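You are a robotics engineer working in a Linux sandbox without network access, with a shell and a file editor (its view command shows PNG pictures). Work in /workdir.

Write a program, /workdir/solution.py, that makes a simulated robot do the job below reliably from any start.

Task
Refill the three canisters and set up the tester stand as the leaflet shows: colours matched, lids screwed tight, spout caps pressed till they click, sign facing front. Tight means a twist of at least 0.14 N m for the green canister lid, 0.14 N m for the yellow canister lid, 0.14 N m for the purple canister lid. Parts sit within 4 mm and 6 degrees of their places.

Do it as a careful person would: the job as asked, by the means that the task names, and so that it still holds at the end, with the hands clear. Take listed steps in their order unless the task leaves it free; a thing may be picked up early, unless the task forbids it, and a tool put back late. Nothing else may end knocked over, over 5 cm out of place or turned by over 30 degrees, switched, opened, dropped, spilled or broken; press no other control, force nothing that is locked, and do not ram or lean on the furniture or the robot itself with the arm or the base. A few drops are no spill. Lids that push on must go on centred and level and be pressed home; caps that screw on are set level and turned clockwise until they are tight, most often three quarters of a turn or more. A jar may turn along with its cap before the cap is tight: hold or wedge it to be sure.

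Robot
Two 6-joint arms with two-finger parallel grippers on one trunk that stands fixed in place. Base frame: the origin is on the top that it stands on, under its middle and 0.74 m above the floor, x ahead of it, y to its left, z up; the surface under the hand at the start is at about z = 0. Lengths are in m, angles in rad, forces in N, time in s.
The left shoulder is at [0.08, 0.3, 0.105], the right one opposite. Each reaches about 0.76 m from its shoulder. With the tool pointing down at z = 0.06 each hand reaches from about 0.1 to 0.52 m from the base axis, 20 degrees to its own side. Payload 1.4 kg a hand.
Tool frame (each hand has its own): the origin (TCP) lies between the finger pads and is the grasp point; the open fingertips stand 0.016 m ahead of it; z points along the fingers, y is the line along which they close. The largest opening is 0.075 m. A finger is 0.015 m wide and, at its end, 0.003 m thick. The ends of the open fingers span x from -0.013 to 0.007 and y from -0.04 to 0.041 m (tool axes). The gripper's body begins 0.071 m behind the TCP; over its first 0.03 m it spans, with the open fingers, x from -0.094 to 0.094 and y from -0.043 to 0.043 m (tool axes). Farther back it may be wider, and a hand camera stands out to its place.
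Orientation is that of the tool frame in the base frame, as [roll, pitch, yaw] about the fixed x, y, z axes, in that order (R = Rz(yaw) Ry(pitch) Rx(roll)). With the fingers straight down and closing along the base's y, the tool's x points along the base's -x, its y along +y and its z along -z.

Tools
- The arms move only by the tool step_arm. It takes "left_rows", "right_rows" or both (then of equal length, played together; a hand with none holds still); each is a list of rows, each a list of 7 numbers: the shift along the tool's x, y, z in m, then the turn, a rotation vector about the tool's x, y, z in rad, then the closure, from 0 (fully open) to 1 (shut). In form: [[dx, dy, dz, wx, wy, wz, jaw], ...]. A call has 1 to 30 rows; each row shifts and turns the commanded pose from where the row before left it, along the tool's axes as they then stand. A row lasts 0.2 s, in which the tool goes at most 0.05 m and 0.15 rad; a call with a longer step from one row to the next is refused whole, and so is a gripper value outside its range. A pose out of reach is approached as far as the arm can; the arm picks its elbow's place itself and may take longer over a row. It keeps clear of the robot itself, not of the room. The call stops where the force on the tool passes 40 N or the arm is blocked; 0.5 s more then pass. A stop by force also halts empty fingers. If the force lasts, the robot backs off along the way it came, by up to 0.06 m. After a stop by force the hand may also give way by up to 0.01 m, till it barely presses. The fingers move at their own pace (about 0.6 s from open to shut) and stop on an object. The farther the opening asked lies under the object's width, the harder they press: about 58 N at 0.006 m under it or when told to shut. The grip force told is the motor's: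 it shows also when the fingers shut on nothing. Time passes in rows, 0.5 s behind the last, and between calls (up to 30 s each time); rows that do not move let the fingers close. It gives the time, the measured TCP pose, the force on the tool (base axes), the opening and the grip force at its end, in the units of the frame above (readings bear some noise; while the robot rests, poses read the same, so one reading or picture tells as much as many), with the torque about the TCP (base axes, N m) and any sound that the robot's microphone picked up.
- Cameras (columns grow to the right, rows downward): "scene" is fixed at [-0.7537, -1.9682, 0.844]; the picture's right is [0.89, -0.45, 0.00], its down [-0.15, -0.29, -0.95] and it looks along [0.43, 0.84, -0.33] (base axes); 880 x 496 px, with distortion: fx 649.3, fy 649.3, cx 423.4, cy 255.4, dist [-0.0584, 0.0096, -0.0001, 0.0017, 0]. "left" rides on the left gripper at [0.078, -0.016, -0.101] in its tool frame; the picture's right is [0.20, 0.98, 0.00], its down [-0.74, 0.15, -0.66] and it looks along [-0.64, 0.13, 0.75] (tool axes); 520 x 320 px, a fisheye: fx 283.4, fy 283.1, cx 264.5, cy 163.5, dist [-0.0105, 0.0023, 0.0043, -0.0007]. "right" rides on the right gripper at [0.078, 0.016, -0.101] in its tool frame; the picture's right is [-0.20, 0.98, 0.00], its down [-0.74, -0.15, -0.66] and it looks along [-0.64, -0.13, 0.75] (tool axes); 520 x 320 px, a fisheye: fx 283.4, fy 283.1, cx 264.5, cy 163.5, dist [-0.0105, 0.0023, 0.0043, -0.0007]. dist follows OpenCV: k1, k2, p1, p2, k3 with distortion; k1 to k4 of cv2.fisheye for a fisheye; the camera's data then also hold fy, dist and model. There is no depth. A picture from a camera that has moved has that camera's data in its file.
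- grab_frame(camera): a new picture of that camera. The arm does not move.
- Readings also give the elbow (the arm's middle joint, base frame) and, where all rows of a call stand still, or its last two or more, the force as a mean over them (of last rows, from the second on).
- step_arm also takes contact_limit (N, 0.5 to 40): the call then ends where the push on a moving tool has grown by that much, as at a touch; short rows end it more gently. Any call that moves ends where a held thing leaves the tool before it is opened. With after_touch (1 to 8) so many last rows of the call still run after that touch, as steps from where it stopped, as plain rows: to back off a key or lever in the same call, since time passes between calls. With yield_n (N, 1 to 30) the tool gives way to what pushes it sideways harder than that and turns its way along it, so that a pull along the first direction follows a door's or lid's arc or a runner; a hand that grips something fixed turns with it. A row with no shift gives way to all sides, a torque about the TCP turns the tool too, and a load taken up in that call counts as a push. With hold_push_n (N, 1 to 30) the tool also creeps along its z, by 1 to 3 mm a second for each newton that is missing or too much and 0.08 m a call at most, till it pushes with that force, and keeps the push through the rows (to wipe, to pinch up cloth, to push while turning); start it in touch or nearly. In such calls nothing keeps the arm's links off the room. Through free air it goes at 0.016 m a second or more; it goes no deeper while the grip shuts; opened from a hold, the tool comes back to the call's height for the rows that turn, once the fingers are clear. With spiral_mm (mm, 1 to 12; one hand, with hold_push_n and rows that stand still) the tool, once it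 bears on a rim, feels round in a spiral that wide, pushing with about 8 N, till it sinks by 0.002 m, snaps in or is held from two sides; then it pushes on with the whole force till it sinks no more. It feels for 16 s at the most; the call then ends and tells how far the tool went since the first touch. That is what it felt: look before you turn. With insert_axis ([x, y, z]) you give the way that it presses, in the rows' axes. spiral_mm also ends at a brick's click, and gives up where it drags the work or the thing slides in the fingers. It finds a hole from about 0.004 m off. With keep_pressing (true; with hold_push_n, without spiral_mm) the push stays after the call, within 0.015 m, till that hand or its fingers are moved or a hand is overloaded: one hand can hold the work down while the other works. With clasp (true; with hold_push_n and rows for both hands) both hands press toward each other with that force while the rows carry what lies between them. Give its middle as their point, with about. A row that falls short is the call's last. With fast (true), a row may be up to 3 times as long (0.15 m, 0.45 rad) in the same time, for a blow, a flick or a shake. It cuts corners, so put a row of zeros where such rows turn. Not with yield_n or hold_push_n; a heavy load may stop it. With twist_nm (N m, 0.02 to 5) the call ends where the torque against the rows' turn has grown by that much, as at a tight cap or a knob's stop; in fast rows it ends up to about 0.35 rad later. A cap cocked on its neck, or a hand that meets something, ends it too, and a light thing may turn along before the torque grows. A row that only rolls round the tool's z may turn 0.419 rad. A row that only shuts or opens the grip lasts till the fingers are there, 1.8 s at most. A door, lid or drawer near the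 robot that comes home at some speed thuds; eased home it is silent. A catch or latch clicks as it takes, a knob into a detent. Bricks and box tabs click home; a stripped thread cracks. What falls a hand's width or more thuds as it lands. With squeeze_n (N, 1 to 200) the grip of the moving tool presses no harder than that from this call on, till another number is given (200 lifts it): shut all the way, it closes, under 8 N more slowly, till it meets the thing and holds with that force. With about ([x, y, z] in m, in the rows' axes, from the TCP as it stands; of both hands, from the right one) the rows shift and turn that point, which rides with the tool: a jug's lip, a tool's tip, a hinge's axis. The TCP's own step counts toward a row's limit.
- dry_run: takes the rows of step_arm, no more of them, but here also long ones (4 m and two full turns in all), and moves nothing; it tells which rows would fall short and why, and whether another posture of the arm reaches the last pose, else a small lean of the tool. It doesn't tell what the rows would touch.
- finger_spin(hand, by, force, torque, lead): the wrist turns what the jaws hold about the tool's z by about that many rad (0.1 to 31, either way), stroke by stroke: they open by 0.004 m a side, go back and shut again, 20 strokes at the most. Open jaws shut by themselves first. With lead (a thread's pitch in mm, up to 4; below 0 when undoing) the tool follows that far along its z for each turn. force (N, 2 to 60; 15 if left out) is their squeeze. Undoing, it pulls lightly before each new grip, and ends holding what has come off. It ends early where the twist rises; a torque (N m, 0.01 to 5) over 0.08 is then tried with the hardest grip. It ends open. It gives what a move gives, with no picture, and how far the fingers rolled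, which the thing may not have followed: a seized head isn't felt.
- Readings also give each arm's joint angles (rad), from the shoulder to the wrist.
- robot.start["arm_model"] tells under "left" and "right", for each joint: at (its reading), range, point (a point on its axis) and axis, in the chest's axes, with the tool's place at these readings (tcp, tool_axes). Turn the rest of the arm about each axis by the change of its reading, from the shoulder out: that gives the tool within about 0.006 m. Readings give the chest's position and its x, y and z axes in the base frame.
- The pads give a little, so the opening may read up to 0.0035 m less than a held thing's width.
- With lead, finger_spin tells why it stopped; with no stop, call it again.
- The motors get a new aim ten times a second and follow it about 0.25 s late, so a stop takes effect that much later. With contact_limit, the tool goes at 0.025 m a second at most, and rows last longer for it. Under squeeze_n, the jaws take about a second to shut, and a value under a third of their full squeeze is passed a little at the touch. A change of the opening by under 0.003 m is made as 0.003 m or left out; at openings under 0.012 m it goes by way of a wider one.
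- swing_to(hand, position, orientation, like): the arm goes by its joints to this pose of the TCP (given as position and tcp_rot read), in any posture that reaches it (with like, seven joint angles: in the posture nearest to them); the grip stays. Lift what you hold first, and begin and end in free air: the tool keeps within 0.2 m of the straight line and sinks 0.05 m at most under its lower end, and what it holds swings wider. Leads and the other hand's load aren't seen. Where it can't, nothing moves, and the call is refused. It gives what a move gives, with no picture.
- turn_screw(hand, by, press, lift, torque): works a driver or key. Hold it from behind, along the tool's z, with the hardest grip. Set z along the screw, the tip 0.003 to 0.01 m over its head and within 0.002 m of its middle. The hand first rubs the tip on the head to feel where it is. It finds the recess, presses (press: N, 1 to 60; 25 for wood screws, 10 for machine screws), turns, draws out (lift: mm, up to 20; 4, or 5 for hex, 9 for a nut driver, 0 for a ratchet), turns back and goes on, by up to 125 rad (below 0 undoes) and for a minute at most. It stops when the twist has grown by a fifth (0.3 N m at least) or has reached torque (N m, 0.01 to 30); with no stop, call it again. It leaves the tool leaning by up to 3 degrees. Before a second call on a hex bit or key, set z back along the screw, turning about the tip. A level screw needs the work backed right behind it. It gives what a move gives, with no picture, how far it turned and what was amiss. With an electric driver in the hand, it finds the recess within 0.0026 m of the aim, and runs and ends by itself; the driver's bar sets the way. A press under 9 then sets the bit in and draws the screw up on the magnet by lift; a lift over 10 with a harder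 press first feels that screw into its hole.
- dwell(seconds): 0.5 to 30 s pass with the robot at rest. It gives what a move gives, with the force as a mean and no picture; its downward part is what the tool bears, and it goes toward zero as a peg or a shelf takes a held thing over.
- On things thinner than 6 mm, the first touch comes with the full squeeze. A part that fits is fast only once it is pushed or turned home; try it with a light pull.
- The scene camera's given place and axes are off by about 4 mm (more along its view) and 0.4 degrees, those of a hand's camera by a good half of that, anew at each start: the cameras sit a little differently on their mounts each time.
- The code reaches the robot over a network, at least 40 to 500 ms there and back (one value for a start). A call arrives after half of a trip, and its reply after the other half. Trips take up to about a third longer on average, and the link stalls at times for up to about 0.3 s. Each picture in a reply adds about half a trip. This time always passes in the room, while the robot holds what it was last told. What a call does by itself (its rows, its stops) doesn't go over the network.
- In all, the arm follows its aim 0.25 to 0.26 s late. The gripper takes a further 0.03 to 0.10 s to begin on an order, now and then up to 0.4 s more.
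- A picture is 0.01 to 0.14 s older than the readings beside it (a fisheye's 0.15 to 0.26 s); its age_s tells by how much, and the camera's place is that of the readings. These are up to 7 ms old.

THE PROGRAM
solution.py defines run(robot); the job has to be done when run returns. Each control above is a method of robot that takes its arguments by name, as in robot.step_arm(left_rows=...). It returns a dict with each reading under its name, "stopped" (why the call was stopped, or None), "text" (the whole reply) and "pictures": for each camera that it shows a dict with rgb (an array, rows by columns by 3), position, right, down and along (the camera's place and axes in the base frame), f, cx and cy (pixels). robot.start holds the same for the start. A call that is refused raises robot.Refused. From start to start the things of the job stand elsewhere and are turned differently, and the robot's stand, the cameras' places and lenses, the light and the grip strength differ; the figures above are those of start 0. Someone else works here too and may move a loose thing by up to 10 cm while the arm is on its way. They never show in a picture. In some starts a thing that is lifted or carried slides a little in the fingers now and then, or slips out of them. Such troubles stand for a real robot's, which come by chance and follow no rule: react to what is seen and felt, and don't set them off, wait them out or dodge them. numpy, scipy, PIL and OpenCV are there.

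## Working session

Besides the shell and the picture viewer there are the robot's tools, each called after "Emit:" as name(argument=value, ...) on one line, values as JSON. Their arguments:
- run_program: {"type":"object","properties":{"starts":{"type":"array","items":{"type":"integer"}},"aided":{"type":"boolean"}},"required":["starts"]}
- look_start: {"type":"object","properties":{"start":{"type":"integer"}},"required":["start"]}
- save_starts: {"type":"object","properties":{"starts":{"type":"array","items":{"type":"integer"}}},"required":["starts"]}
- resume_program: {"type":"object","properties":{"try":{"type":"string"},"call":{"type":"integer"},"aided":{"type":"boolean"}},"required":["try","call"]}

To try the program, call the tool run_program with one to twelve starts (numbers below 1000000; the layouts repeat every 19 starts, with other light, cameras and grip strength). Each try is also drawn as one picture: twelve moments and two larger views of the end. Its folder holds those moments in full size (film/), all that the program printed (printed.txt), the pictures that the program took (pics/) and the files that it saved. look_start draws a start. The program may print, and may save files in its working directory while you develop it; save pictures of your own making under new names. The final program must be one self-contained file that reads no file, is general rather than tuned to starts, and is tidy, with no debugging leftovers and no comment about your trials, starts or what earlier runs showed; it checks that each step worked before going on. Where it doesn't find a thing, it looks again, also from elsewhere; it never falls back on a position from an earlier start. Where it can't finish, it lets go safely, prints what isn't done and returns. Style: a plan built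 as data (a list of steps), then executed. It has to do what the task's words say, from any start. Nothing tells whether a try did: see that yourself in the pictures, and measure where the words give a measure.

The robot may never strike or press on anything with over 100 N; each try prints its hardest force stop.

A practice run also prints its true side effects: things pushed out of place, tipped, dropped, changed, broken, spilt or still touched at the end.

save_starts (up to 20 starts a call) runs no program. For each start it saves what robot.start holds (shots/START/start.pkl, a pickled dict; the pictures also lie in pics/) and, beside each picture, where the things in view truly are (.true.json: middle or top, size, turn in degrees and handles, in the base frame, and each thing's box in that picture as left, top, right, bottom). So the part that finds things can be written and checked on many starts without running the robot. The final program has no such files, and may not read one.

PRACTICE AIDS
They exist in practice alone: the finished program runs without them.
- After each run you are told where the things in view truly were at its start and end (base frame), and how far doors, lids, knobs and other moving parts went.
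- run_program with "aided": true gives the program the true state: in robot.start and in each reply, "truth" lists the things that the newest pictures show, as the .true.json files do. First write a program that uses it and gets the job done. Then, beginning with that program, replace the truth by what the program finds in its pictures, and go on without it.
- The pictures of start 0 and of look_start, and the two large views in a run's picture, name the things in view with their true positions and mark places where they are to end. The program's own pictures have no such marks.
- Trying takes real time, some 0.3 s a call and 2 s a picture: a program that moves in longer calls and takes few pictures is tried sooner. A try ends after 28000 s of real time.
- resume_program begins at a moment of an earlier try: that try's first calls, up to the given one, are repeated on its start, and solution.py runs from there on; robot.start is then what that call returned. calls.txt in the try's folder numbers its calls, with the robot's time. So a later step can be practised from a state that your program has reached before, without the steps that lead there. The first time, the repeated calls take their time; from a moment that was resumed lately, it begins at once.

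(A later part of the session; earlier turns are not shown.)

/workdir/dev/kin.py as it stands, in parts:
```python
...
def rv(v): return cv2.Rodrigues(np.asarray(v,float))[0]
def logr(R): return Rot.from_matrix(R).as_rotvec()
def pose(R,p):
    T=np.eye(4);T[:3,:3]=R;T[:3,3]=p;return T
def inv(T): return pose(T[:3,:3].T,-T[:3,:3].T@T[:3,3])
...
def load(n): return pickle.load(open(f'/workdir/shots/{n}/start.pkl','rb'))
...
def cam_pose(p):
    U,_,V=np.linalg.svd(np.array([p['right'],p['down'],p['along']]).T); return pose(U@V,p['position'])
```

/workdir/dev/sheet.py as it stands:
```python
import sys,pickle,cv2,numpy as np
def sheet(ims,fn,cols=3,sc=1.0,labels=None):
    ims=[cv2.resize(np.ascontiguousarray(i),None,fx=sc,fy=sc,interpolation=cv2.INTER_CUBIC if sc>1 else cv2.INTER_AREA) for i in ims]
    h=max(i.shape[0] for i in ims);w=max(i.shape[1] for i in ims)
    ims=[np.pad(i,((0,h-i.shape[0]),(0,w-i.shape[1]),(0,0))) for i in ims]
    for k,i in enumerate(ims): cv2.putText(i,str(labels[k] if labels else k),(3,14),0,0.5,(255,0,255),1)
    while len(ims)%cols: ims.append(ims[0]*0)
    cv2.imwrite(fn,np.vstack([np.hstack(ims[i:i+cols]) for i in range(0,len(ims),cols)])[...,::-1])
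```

View /workdir/pics/a.png

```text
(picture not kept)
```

View /workdir/pics/b.png

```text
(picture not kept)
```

```bash
cd /workdir/dev; python3 -c "
from sheet import *
from kin import *
np.set_printoptions(precision=4,suppress=True,linewidth=170)
d=load(5);p=d['pictures']['scene'];im=p['rgb']
C=cam_pose(p);K=np.array([[p['f'],0,p['cx']],[0,p['fy'],p['cy']],[0,0,1]])
xs=np.arange(0.42,0.22,-0.00025);ys=np.arange(0.2,-0.16,-0.00025)
o=[]
for z in (0.004,0.028):
  X=np.array([[x,y,z] for x in xs for y in ys]);Xc=(X-C[:3,3])@C[:3,:3]
  uv=cv2.projectPoints(Xc,np.zeros(3),np.zeros(3),K,p['dist'])[0].reshape(len(xs),len(ys),2).astype(np.float32)
  o.append(cv2.remap(im,uv[...,0],uv[...,1],cv2.INTER_CUBIC))
sheet(o[1:],'../pics/a.png',1,1)
for n in range(19):
  for s in ('left','right'):
    im=load(n)['pictures'][s]['rgb'].astype(float)+6; L=np.log(im); g=L[...,1]-(L[...,0]+L[...,2])/2
    m=(g>0.1)&(g<0.45); print(n,s,np.median(im[m],0),round(np.median(g[m]),2),np.median(im[235:250,90:110].reshape(-1,3) if s=='left' else im[235:250,410:430].reshape(-1,3),0),end=' | ')
  print()
"

```

```text
0 left [ 97. 119. 100.] 0.17 [65. 68. 64.] | 0 right [127. 154. 129.] 0.17 [65.5 68.  61.5] | 
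1 left [114. 147. 137.] 0.15 [ 95. 103. 106.] | 1 right [126. 155. 149.] 0.12 [69.  72.5 76. ] | 
2 left [74. 89. 77.] 0.16 [67. 67. 65.] | 2 right [113. 132. 117.] 0.14 [53. 53. 51.] | 
3 left [104. 125. 112.] 0.14 [76.  77.5 77. ] | 3 right [135. 155. 138.] 0.13 [84. 82. 79.] | 
4 left [100. 121. 107.] 0.15 [65.5 67.  66.5] | 4 right [ 95. 120. 111.] 0.15 [62. 65. 66.] | 
5 left [113. 138. 118.] 0.17 [69. 73. 69.] | 5 right [124. 147. 130.] 0.15 [75. 76. 73.] | 
6 left [109. 136. 125.] 0.15 [90. 94. 96.] | 6 right [111. 136. 124.] 0.14 [63. 64. 64.] | 
7 left [ 87. 115. 111.] 0.16 [55. 61. 65.] | 7 right [105. 133. 126.] 0.15 [66. 70. 73.] | 
8 left [111. 129. 113.] 0.13 [100.   96.   94.5] | 8 right [127. 149. 137.] 0.12 [59. 61. 61.] | 
9 left [78. 94. 86.] 0.14 [57.  58.  59.5] | 9 right [117. 142. 130.] 0.14 [51. 54. 53.] | 
10 left [ 84. 103.  92.] 0.16 [73. 75. 74.] | 10 right [ 99. 118. 106.] 0.14 [47. 48. 46.] | 
11 left [ 80. 103.  95.] 0.16 [57. 63. 65.] | 11 right [101. 129. 119.] 0.16 [63. 67. 68.] | 
12 left [138. 175. 162.] 0.15 [105. 111. 114.] | 12 right [150. 176. 160.] 0.13 [76. 76. 75.] | 
13 left [101. 125. 115.] 0.15 [86. 89. 90.] | 13 right [123. 146. 133.] 0.13 [59.5 59.5 59.5] | 
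14 left [114. 140. 127.] 0.14 [102. 104. 106.] | 14 right [141. 163. 148.] 0.12 [66. 67. 66.] | 
15 left [ 85. 105. 101.] 0.12 [74. 77. 82.] | 15 right [114. 139. 132.] 0.12 [48. 51. 53.] | 
16 left [101. 118. 103.] 0.14 [85. 83. 81.] | 16 right [106. 122. 108.] 0.13 [52. 51. 49.] | 
17 left [ 87. 103.  88.] 0.15 [75. 74. 71.] | 17 right [114. 130. 111.] 0.14 [53.5 54.  50. ] | 
18 left [105. 127. 115.] 0.14 [80. 80. 81.] | 18 right [112. 133. 119.] 0.14 [74. 73. 72.] | 
```

View /workdir/pics/a.png

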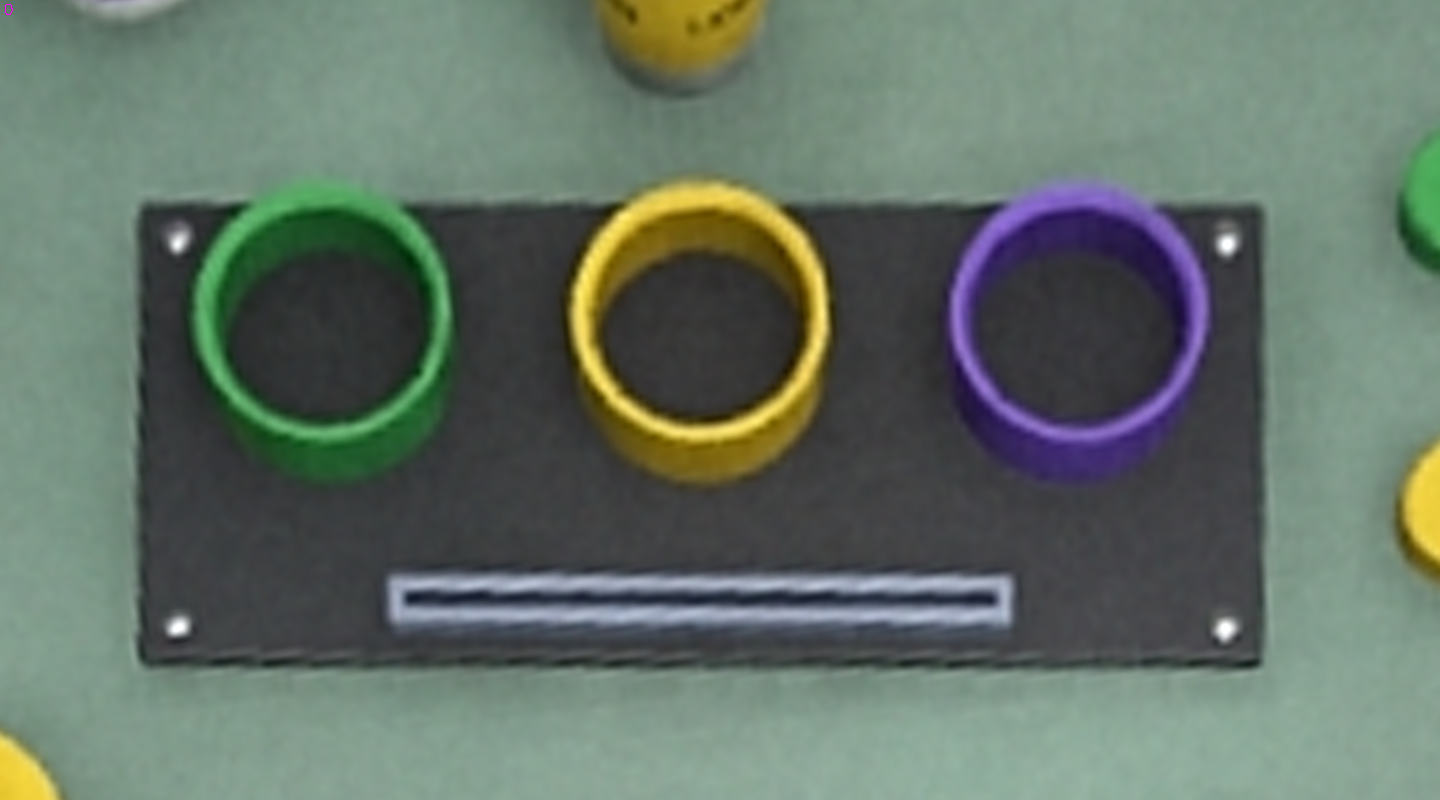

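```bash
cd /workdir/dev; cat > vis0.py <<'EOF'
"""bootstrap vision: geometry as parameters"""
from kin import *
from scipy.ndimage import map_coordinates
COL=('green','yellow','purple')
G0=dict(can_r=.027,can_ri=.0237,can_rt=.0265,can_h=.1,lab0=.008,lab1=.076,lab_r=.027,roll_r=.022,roll_h=.085,band0=.012,band1=.055,band_r=.022,lid_r=.031,lid_h=.017,sp_r=.012,sp_ri=.008,cap_r=.0165,cap_h=.014,
 ring_r=.033,ring_ri=.0285,ring_rb=.028,ring_h=.028,pitch=.095,pl_h=.004,pl_x1=.039,pl_x0=-.077,pl_y=.144,rail_x=-.065,rail_w=.0065,rail_l=.08,rail_h=.012,slot_w=.0022,slot_l=.076)
def project(p,Xc):
    r=np.hypot(Xc[...,0],Xc[...,1])+1e-12;t=np.arctan2(r,Xc[...,2]);k=p['dist'];t2=t*t
    d=t*(1+t2*(k[0]+t2*(k[1]+t2*(k[2]+t2*k[3]))))/r
    return np.stack([p['cx']+p['f']*d*Xc[...,0],p['cy']+p['fy']*d*Xc[...,1]],-1)
def shape(kind,c,g):
    """circles (cy,r,z,inward(dr,dz),chan) walls(cy,r,z0,z1,chan) lines(p0,p1,inward,chan) tubes(cy,ri,ro,z0,z1) boxes"""
    C=[];W=[];L=[];T=[];B=[]
    if kind=='can':
        C=[(0,g['lab_r'],g['lab0'],(0,1),c),(0,g['lab_r'],g['lab1'],(0,-1),c),(0,g['can_rt'],g['can_h'],(-1,0),'white'),(0,g['can_ri'],g['can_h'],(1,0),'white')]
        W=[(0,g['lab_r'],g['lab0']+.004,g['lab1']-.004,c)];T=[(0,.0245,.0262,0,.0995)]
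    if kind=='roll':
        C=[(0,g['band_r'],g['band0'],(0,1),c),(0,g['band_r'],g['band1'],(0,-1),c),(0,g['roll_r'],g['roll_h'],(-1,0),'white')]
        W=[(0,g['band_r'],g['band0']+.004,g['band1']-.004,c)];T=[(0,0,.0212,0,g['roll_h']-.0005),(0,0,.005,0,.1)]
    if kind=='lid':
        C=[(0,g['lid_r'],0,(0,1),c),(0,g['lid_r'],g['lid_h'],(-1,0),c),(0,g['sp_ri'],.023,(1,0),c)];T=[(0,.009,.0303,0,g['lid_h']-.0005)]
    if kind=='cap':
        C=[(0,g['cap_r'],0,(0,1),c),(0,g['cap_r'],g['cap_h'],(-1,0),c)];T=[(0,0,.016,0,g['cap_h']-.0005)]
    if kind=='stand':
        for c,y in zip(COL,(g['pitch'],0,-g['pitch'])):
            C+=[(y,g['ring_r'],g['ring_h'],(-1,0),c),(y,g['ring_ri'],g['ring_h'],(1,0),c),(y,g['ring_r'],g['pl_h'],(0,1),c),(y,g['ring_rb'],g['pl_h'],(0,1),c)];T+=[(y,g['ring_ri']+.0006,g['ring_r']-.0006,0,g['ring_h']-.0005)]
        def rect(x0,x1,y,z,s,ch):
            return [((x0,-y,z),(x0,y,z),(s,0,0),ch),((x1,-y,z),(x1,y,z),(-s,0,0),ch),((x0,y,z),(x1,y,z),(0,-s,0),ch),((x0,-y,z),(x1,-y,z),(0,s,0),ch)]
        L+=rect(g['pl_x0'],g['pl_x1'],g['pl_y'],g['pl_h'],1,'dark')+rect(g['pl_x0'],g['pl_x1'],g['pl_y'],0,1,'dark0')
        L+=rect(g['rail_x']-g['rail_w'],g['rail_x']+g['rail_w'],g['rail_l'],g['rail_h'],1,'white')+rect(g['rail_x']-g['slot_w'],g['rail_x']+g['slot_w'],g['slot_l'],g['rail_h'],-1,'white')
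    return C,W,L,T
def samples(sh,eye,n=48):
    C,W,L,T=sh;X=[];Tn=[];I=[];ch=[];idx=[];a=np.arange(n)*2*np.pi/n;rad=np.c_[np.cos(a),np.sin(a),0*a];k=0
    for y,r,z,(dr,dz),c in C:
        X.append(rad*r+[0,y,z]);Tn.append(np.c_[-rad[:,1],rad[:,0],0*a]);I.append(rad*dr+[0,0,dz]);ch+=[c]*n;idx+=[k]*n;k+=1
    for y,r,z0,z1,c in W:
        e=eye[:2]-[0,y];b=np.arctan2(e[1],e[0]);h=np.arccos(min(1,r/np.linalg.norm(e)))
        for s in(-1,1):
            u=np.array([np.cos(b+s*h),np.sin(b+s*h),0]);zs=np.linspace(z0,z1,12)
            X.append(u*r+np.c_[0*zs,0*zs+y,zs]);Tn.append(np.tile([0,0,1.],(12,1)));I.append(np.tile(-u,(12,1)));ch+=[c]*12;idx+=[k]*12
        k+=1
    for p0,p1,i,c in L:
        p0=np.array(p0,float);p1=np.array(p1,float);m=30 if abs(p1-p0).max()>.13 else 14 if abs(p1-p0).max()>.05 else 1
        t=(np.arange(m)+.5)/m;X.append(p0+t[:,None]*(p1-p0));Tn.append(np.tile((p1-p0)/np.linalg.norm(p1-p0),(m,1)));I.append(np.tile(i,(m,1)));idx+=[k]*m;k+=1
        near=(eye-p0)@np.array(i)<0
        ch+=[('skip' if near else 'dark') if c=='dark' else ('dark' if near else 'skip') if c=='dark0' else c]*m
    return np.vstack(X),np.vstack(Tn),np.vstack(I),np.array(ch),np.array(idx)
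def hits(eye,X,tube,grow=0):
    y,ri,ro,z0,z1=tube;e=eye-[0,y,0];d=X-eye
    dz=np.where(abs(d[:,2])<1e-9,1e-9,d[:,2]);ta=(z0-grow-e[2])/dz;tb=(z1+grow-e[2])/dz
    t0=np.clip(np.minimum(ta,tb),0,1);t1=np.clip(np.maximum(ta,tb),0,1)
    tm=np.clip(-(d[:,:2]@e[:2])/((d[:,:2]**2).sum(1)+1e-12),t0,t1)
    r=lambda t:np.linalg.norm(e[:2]+t[:,None]*d[:,:2],axis=1)
    return (t1>t0)&(r(tm)<ro+grow)&(np.maximum(r(t0),r(t1))>ri-grow)
MASK={}
def mask(side):
    if side not in MASK:
        m=np.median([load(n)['pictures'][side]['rgb'] for n in range(19)],0)
        P={'left':[(180,108),(196,108),(168,285),(265,293),(275,275),(318,275),(325,140),(343,133),(415,230),(437,288),(400,320),(100,320),(60,230)],'right':[(185,133),(198,140),(215,275),(255,275),(268,298),(365,290),(338,108),(350,106),(470,228),(425,320),(130,320),(90,288),(125,215)]}[side]
        k=np.zeros((320,520),np.uint8);cv2.fillPoly(k,[np.array(P)],1);MASK[side]=cv2.dilate(k,np.ones((11,11)))>0
    return MASK[side]
class Pic:
    def __init__(s,p,side):
        s.p=p;s.side=side;im=p['rgb'].astype(np.float32);s.im=cv2.GaussianBlur(im,(0,0),0.6)
        L=np.log(s.im+12);g=L[...,1]-(L[...,0]+L[...,2])/2;m=(g>.08)&(g<.3)
        L=L-np.median(L[m],0)+np.log([122,147,133]);R,G,B=L[...,0],L[...,1],L[...,2]
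        s.ch=dict(green=np.minimum(G-R-.19,G-B-.1)/.25,yellow=(np.minimum(R,G)-B-np.maximum(0,R-G-.3)*3)/.45,purple=np.minimum(B-G,(R-G+.12)*2.5)/.25,white=(R-4.5)*3,dark=(4.8-G)*3)
        s.mask=mask(side);s.C=cam_pose(p)
    def measure(s,uv,n,ch,R):
        o=np.arange(-R-2,R+2.01,.5);P=(uv[:,None]+o[None,:,None]*n[:,None]).astype(np.float32)
        pr=cv2.remap(s.im,P[...,0],P[...,1],cv2.INTER_CUBIC,borderMode=cv2.BORDER_REPLICATE)
        f=np.zeros(P.shape[:2],np.float32)
        for c in set(ch):
            m=ch==c;f[m]=cv2.remap(s.ch[c],P[m][...,0],P[m][...,1],cv2.INTER_LINEAR)
        g=np.linalg.norm(pr[:,6:-2]-pr[:,2:-6],axis=2) if 0 else np.linalg.norm(pr[:,5:-3]-pr[:,3:-5],axis=2)
        fi,fo=f[:,:-8],f[:,8:];lum=pr.sum(2);dl=lum[:,2:-6]-lum[:,6:-2]
        col=np.isin(ch,COL)[:,None]
        ok=np.where(col,(fi>.8)&((fo<.6*fi)|(dl>0)),fi>fo+.15)
        o=o[4:-4];pk=np.zeros_like(ok);pk[:,1:-1]=(g[:,1:-1]>=g[:,:-2])&(g[:,1:-1]>g[:,2:])
        sc=np.where(ok&pk&(g>7),np.minimum(g,25)*np.exp(-.5*(o/(R*.6))**2),0);j=np.clip(sc.argmax(1),1,len(o)-2);i=np.arange(len(j))
        a,b,c=g[i,j-1],g[i,j],g[i,j+1];d=o[j]+.5*np.clip(.5*(a-c)/np.minimum(a-2*b+c,-1e-6),-.5,.5)
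        return d,sc[i,j]>0,b
def visible(pic,C,objs,k,g):
    kind,c,T=objs[k];M=inv(C)@T;eye=inv(M)[:3,3];sh=shape(kind,c,g)
    X,Tn,I,ch,idx=samples(sh,eye);ok=ch!='skip'
    for t in sh[3]: ok&=~hits(eye,X,t)
    for j,(k2,c2,T2) in enumerate(objs):
        if j!=k:
            D=inv(T2)@T;e2=(inv(T2)@C)[:3,3]
            for t in shape(k2,c2,g)[3]: ok&=~hits(e2,X@D[:3,:3].T+D[:3,3],t,.003)
    Xc=X@M[:3,:3].T+M[:3,3];uv=project(pic.p,Xc);t=project(pic.p,Xc+1e-4*Tn@M[:3,:3].T)-uv;i=project(pic.p,Xc+1e-4*I@M[:3,:3].T)-uv
    n=np.c_[t[:,1],-t[:,0]];n/=np.linalg.norm(n,axis=1)[:,None]+1e-12;s=(n*i).sum(1);n*=-np.sign(s)[:,None]
    ok&=(abs(s)*np.linalg.norm(Xc,axis=1)/283e-4>.2)&(uv[:,0]>3)&(uv[:,0]<516)&(uv[:,1]>3)&(uv[:,1]<316)&(np.linalg.norm(Xc,axis=1)<.55)
    ok[ok]&=~pic.mask[uv[ok,1].astype(int),uv[ok,0].astype(int)]
    return np.nonzero(ok)[0],Xc[ok],uv[ok],n[ok],ch[ok],idx[ok]
def objs_from(truth):
    o=[]
    for t in truth:
        w=t['name'].split();kind='lid' if 'lid' in w else 'can' if 'canister' in w else 'roll' if 'roll' in w else 'cap' if 'spout' in w else None
        if kind:o.append((kind,w[0],pose(np.eye(3),t['centre'][:2]+[0])))
    return o
def expm(x): return pose(rv(x[3:]),x[:3])
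def fit_cam(pic,C,objs,g,radii=(8,5,3,2,2)):
    for R in radii:
        V=[visible(pic,C,objs,k,g) for k in range(len(objs))]
        Xc,uv,n,ch=[np.concatenate([v[i] for v in V]) for i in(1,2,3,4)]
        if len(Xc)<20:return C,0,0
        d,ok,_=pic.measure(uv,n,ch,R)
        Jm=np.stack([((project(pic.p,(Xc-e[:3])@rv(e[3:]))-uv)*n).sum(1)/1e-5 for e in np.eye(6)*1e-5],1)
        x=np.zeros(6)
        for it in range(8):
            r=d-Jm@x;w=ok/(1+(r/max(.4,R*.7**it))**2)
            x=np.linalg.solve((Jm*w[:,None]).T@Jm+np.diag([1e4]*3+[1e2]*3),Jm.T@(w*d))
        C=C@expm(x)
    return C,(ok&(abs(r)<1)).sum(),len(ok)
def coarse(pic,C,objs,g):
    V=[visible(pic,C,objs,k,g) for k in range(len(objs))]
    Xc,uv,n,ch=[np.concatenate([v[i] for v in V]) for i in(1,2,3,4)]
    m=np.isin(ch,COL);Xc,uv,n,ch=Xc[m],uv[m],n[m],ch[m]
    if len(Xc)<10:return C
    F=np.stack([cv2.GaussianBlur(np.clip(pic.ch[c]-.3,0,1),(0,0),2) for c in COL]);ci=np.array([COL.index(c) for c in ch]);best=(-1,0)
    for a in np.arange(-.12,.121,.01):
      for b in np.arange(-.12,.121,.01):
        for c in(-.06,-.03,0,.03,.06):
            u=project(pic.p,Xc@rv([a,b,c]));f=lambda u:F[ci,np.clip(u[:,1],0,319).astype(int),np.clip(u[:,0],0,519).astype(int)]
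            s=(f(u-2*n)-f(u+3*n)).sum()
            if s>best[0]:best=(s,[a,b,c])
    return C@pose(rv(best[1]),[0,0,0])
def draw(pic,C,objs,g,sc=2):
    im=cv2.resize(pic.p['rgb'],None,fx=sc,fy=sc,interpolation=cv2.INTER_CUBIC)
    for k in range(len(objs)):
        _,Xc,uv,n,ch,_=visible(pic,C,objs,k,g)
        if len(uv)==0:continue
        d,ok,_=pic.measure(uv,n,ch,2)
        for u,o,e in zip(uv,ok,d): cv2.circle(im,tuple(np.round((u+.5)*sc-.5).astype(int).tolist()),1,(0,255,255) if o and abs(e)<.7 else (255,0,0),-1)
    return im
EOF
cat > ba.py <<'EOF'
from vis0 import *
from sheet import sheet
np.set_printoptions(precision=4,suppress=True,linewidth=170)
L=pickle.load(open('../runs/004_start5/log.pkl','rb'));st=L[0][1];L=L[1:]
objs=objs_from(st['truth'])+[('stand','',pose(np.eye(3),[.342,.025,0]))];g=dict(G0)
P=[Pic(l[3],l[1]) for l in L];Cs=[]
for p in P:
    C,a,b=fit_cam(p,coarse(p,p.C,objs,g),objs,g);Cs.append(C);print(a,b,(C[:3,3]-p.C[:3,3]),np.degrees(logr(C[:3,:3]@p.C[:3,:3].T)))
pickle.dump(Cs,open('Cs.pkl','wb'))
sheet([draw(P[i],Cs[i],objs,g,1.4) for i in(0,9,13,15,25,29)],'../pics/a.png',2)
EOF
time python3 ba.py
```

```text
568 1008 [-0.0035  0.0008 -0.0038] [-0.8188  0.6344 -2.0767]
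524 791 [-0.0011 -0.0107 -0.0111] [ 1.9828  0.0593 -1.9443]
164 191 [0.006  0.0074 0.0037] [ 2.2312  1.2115 -2.3731]
660 1010 [ 0.0124  0.0017 -0.0017] [ 3.4678  0.451  -2.0766]
687 1250 [ 0.0088  0.0053 -0.0005] [ 1.8782  1.9786 -1.622 ]
654 1018 [ 0.0104 -0.0033 -0.007 ] [ 2.311   2.5408 -2.0448]
257 289 [ 0.0127  0.0001 -0.0074] [-0.0666  3.2332 -2.0111]
105 107 [ 0.0294  0.0046 -0.0081] [-2.3901  4.7681 -2.3781]
478 810 [0.0056 0.0104 0.0032] [-0.6008  3.3878 -1.943 ]
547 1067 [ 0.0132  0.0093 -0.0019] [ 0.748   2.2456 -2.7589]
519 992 [0.0103 0.0066 0.0025] [ 1.1929  3.6864 -1.0001]
504 962 [ 0.0189  0.0024 -0.0047] [ 1.1942  2.074  -2.696 ]
351 797 [0.0131 0.0033 0.0031] [ 1.6148  3.0244 -0.8974]
648 1139 [0.0084 0.0083 0.0053] [ 0.7052  3.7228 -1.5826]
526 975 [0.0152 0.0028 0.0058] [ 2.2296  3.1979 -0.8089]
428 752 [0.0038 0.0096 0.0027] [-1.7473  2.6709 -2.1995]
440 859 [-0.0269  0.0172  0.0064] [-3.8162 -5.7982  1.9306]
563 924 [-0.0139 -0.0023 -0.0035] [-0.4709 -5.1346  1.7046]
295 390 [ 0.0006 -0.0142 -0.0096] [ 2.3759 -3.086   3.3504]
547 842 [ 0.0041 -0.0224 -0.0122] [ 1.8235 -3.7349  3.8752]
560 978 [ 0.0039 -0.0201 -0.0142] [ 0.9474 -3.4249  3.7697]
277 416 [-0.0137  0.0095  0.0036] [-2.5952 -2.2176  1.1654]
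78 100 [-0.0068  0.0125  0.0137] [-2.6075 -0.1395  1.9476]
0 0 [0. 0. 0.] [0. 0. 0.]
152 247 [-0.0091  0.0086  0.0166] [-3.2407  0.1244  0.6362]
502 937 [ 0.0109 -0.0086 -0.0011] [-0.3019 -0.5644  3.6936]
442 802 [ 0.0063 -0.0065 -0.0021] [ 0.0691 -2.8075  3.357 ]
351 890 [-0.0045 -0.0009 -0.0039] [-0.9522 -2.2297  2.4358]
534 1180 [-0.0011 -0.0051 -0.0054] [-0.4739 -2.5826  2.5662]
446 801 [-0.0029 -0.0028 -0.0063] [-0.7359 -3.0866  2.5867]
171 387 [-0.0125  0.0133  0.0008] [-3.8287 -3.2571  0.9816]
real	0m9.839s
user	0m9.501s
sys	0m0.431s
```

View /workdir/pics/a.png

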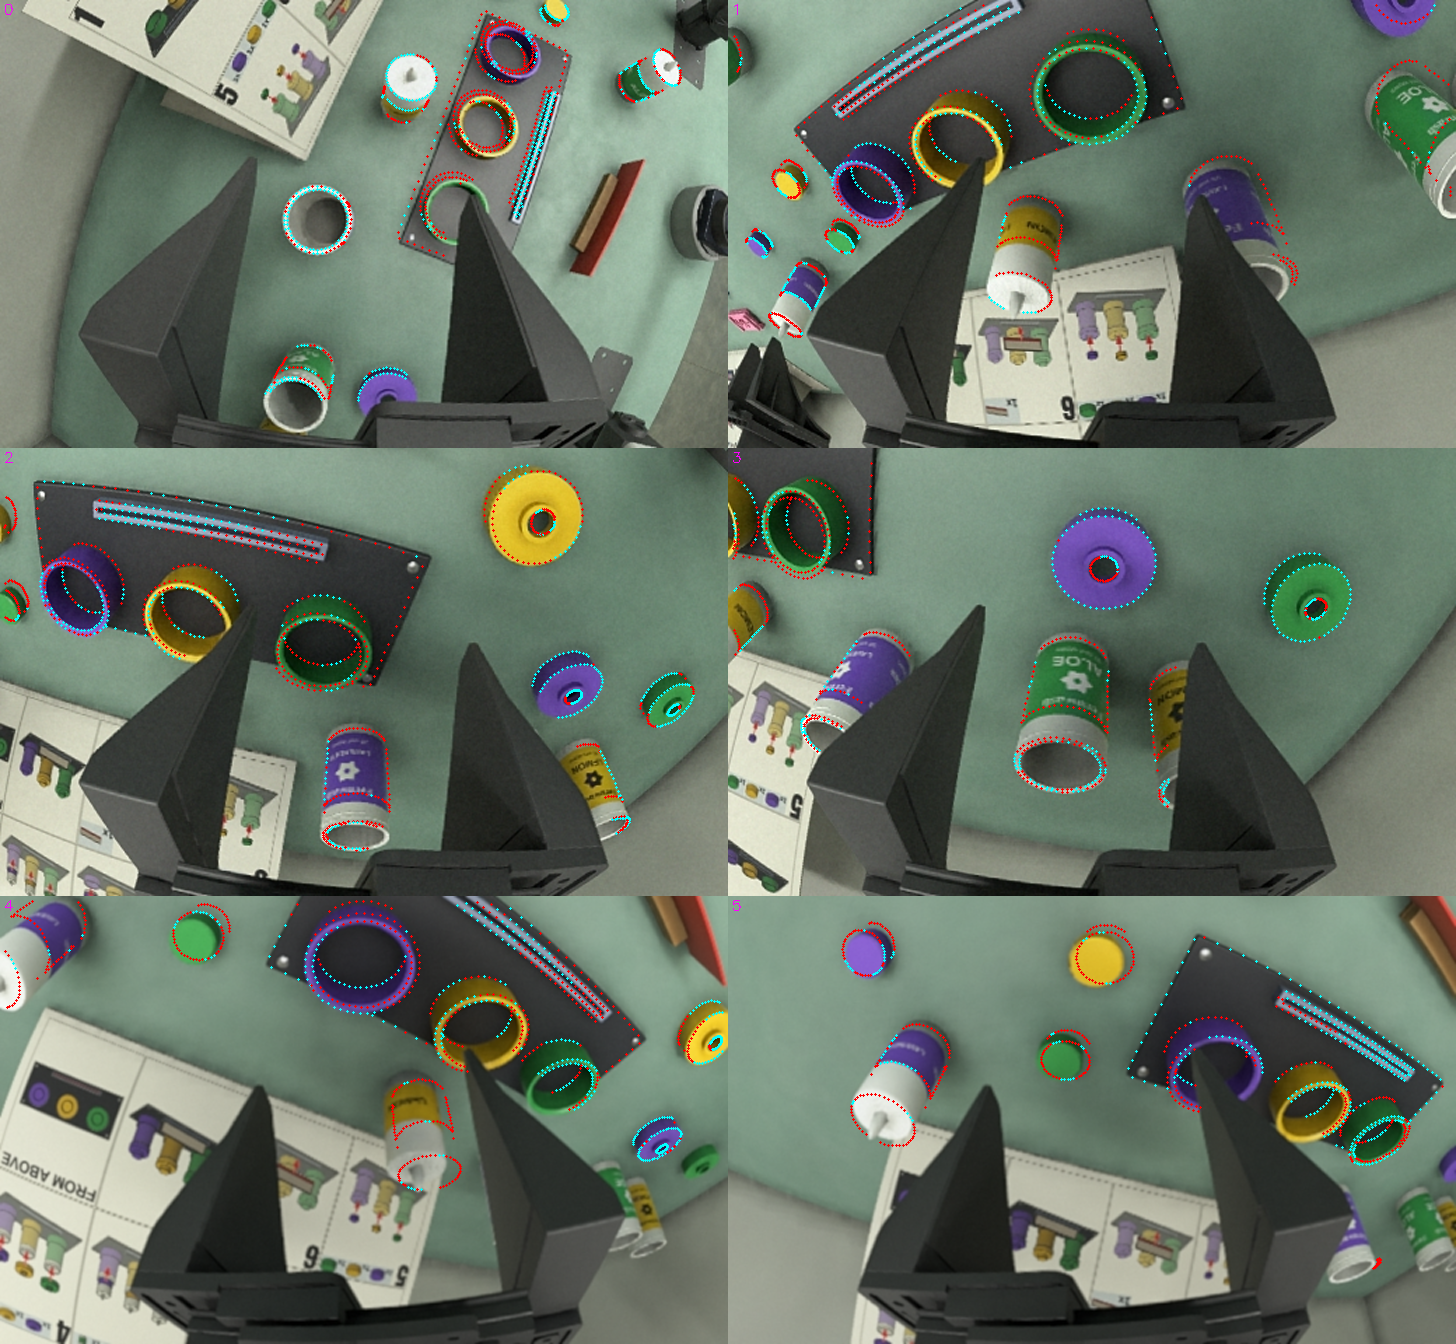

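```bash
cd /workdir/dev; cat > ba.py <<'EOF'
from vis0 import *
from sheet import sheet
np.set_printoptions(precision=4,suppress=True,linewidth=170)
def ba(P,Cs,objs,g,radii,keys):
  o0=[o[2][:2,3].copy() for o in objs]
  for R in radii:
    nP=len(P);nO=len(objs);N=6*nP+3*nO+len(keys)+1;rowsJ=[];D=[];OK=[]
    for i,(p,C) in enumerate(zip(P,Cs)):
        for k,(kind,c,T) in enumerate(objs):
            sel,Xc,uv,n,ch,idx=visible(p,C,objs,k,g)
            if len(sel)<3:continue
            d,ok,_=p.measure(uv,n,ch,R);Jm=np.zeros((len(sel),N),np.float32);M=inv(C)@T;eye=inv(M)[:3,3]
            f=lambda X:((project(p.p,X)-uv)*n).sum(1)/1e-5
            for j,e in enumerate(np.eye(6)*1e-5): Jm[:,6*i+j]=f((Xc-e[:3])@rv(e[3:]))
            Jm[:,6*nP+3*k]=f(Xc+1e-5*C[0,:3]);Jm[:,6*nP+3*k+1]=f(Xc+1e-5*C[1,:3])
            if kind=='stand':Jm[:,6*nP+3*k+2]=f(Xc+1e-5*np.cross(C[2,:3],Xc-M[:3,3]))
            s0=str(shape(kind,c,g))
            for j,key in enumerate(keys):
                g2=dict(g);g2[key]+=1e-5;sh=shape(kind,c,g2)
                if str(sh)!=s0:Jm[:,6*nP+3*nO+j]=f(samples(sh,eye)[0][sel]@M[:3,:3].T+M[:3,3])
            Jm[:,-1]=np.isin(ch,COL)
            rowsJ.append(Jm[ok]);D.append(d[ok]);OK.append(len(ok))
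    Jm=np.vstack(rowsJ).astype(float);d=np.concatenate(D);pr=np.r_[np.tile([1e3]*3+[1e1]*3,nP),np.tile([3e7,3e7,1],nO),[1e5]*len(keys),1e6 if R>2 else 1];pr[6*nP+3*nO-3:6*nP+3*nO]=1
    b=np.zeros(N)
    for k in range(nO-1):b[6*nP+3*k:6*nP+3*k+2]=3e7*(o0[k]-objs[k][2][:2,3])
    x=np.zeros(N)
    for it in range(8):
        r=d-Jm@x;w=1/(1+(r/max(.4 if R<3 else .8,R*.7**it))**2);x=np.linalg.solve((Jm*w[:,None]).T@Jm+np.diag(pr),Jm.T@(w*d)+b)
    for i in range(nP):Cs[i]=Cs[i]@expm(x[6*i:6*i+6])
    for k,o in enumerate(objs):
        e=x[6*nP+3*k:][:3];o[2][:2,3]+=e[:2];o[2][:3,:3]=rv([0,0,e[2]])@o[2][:3,:3]
    for j,key in enumerate(keys):g[key]+=x[6*nP+3*nO+j]
    print(R,(abs(r)<.7).sum(),len(r),sum(OK),np.median(abs(r)),'bias',x[-1])
  print({k:round(float(v)*1e3,2) for k,v in g.items()});print(objs[-1][2][:2,3],logr(objs[-1][2][:3,:3]))
  print([np.round((o[2][:2,3]-a)*1e3,1).tolist() for o,a in zip(objs,o0)])
if __name__=='__main__':
  L=pickle.load(open('../runs/004_start5/log.pkl','rb'));st=L[0][1];L=L[1:]
  objs=objs_from(st['truth'])+[('stand','',pose(np.eye(3),[.339,.022,0]))];g=dict(G0);g.update(lab0=.011,lab1=.079,lab_r=.026,cap_r=.015,band0=.015)
  P=[Pic(l[3],l[1]) for l in L];Cs=pickle.load(open('Cs.pkl','rb'))
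  ba(P,Cs,objs,g,(8,8,6,5,4,4,3,3,2,2,2),[k for k in g if k!='can_r'])
  pickle.dump((Cs,objs,g),open('ba.pkl','wb'))
  sheet([draw(P[i],Cs[i],objs,g,1.4) for i in(0,9,13,15,25,29)],'../pics/a.png',2)
EOF
time python3 ba.py
```

```text
8 15775 19646 20628 0.2697227559323405 bias 0.00011441965858403535
8 17804 19930 20700 0.21653654247032283 bias 0.0001470007691838388
6 18546 20483 21332 0.2058957856081109 bias 0.0001636004823182795
5 18631 20422 21342 0.20102335229258828 bias 0.00016547614885467927
4 18705 20314 21339 0.19920138817657623 bias 0.0001664999521800076
4 18703 20320 21341 0.2005608769095369 bias 0.0001679979304233245
3 18761 20260 21340 0.19722420208621483 bias 0.00017256558373732525
3 18745 20263 21342 0.1980075710954533 bias 0.00017553252266560112
2 18782 20113 21340 0.18851276640194425 bias 0.2191767860012311
2 18195 19543 20686 0.19326981206298113 bias 0.23095503814921992
2 18168 19547 20678 0.19327857614725535 bias 0.2278829417552743
{'can_r': 27.0, 'can_ri': 23.36, 'can_rt': 27.3, 'can_h': 99.51, 'lab0': 11.0, 'lab1': 79.0, 'lab_r': 26.0, 'roll_r': 21.49, 'roll_h': 81.43, 'band0': 16.0, 'band1': 53.55, 'band_r': 21.68, 'lid_r': 30.52, 'lid_h': 16.72, 'sp_r': 12.0, 'sp_ri': 8.92, 'cap_r': 15.9, 'cap_h': 12.29, 'ring_r': 31.9, 'ring_ri': 27.71, 'ring_rb': 27.79, 'ring_h': 28.37, 'pitch': 95.02, 'pl_h': 5.81, 'pl_x1': 39.16, 'pl_x0': -77.57, 'pl_y': 144.43, 'rail_x': -66.02, 'rail_w': 5.97, 'rail_l': 79.66, 'rail_h': 15.17, 'slot_w': 1.87, 'slot_l': 75.46}
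[0.3361 0.03  ] [0. 0. 0.]
[[-0.1, 0.1], [0.2, 0.0], [0.1, 0.0], [0.2, -0.3], [-0.0, 0.1], [-0.2, 0.0], [-0.1, -0.0], [-0.2, 0.0], [0.2, 0.2], [0.2, -0.0], [-0.2, -0.0], [0.0, -0.1], [-2.9, 8.0]]
real	0m16.352s
user	0m19.494s
sys	0m0.683s
```

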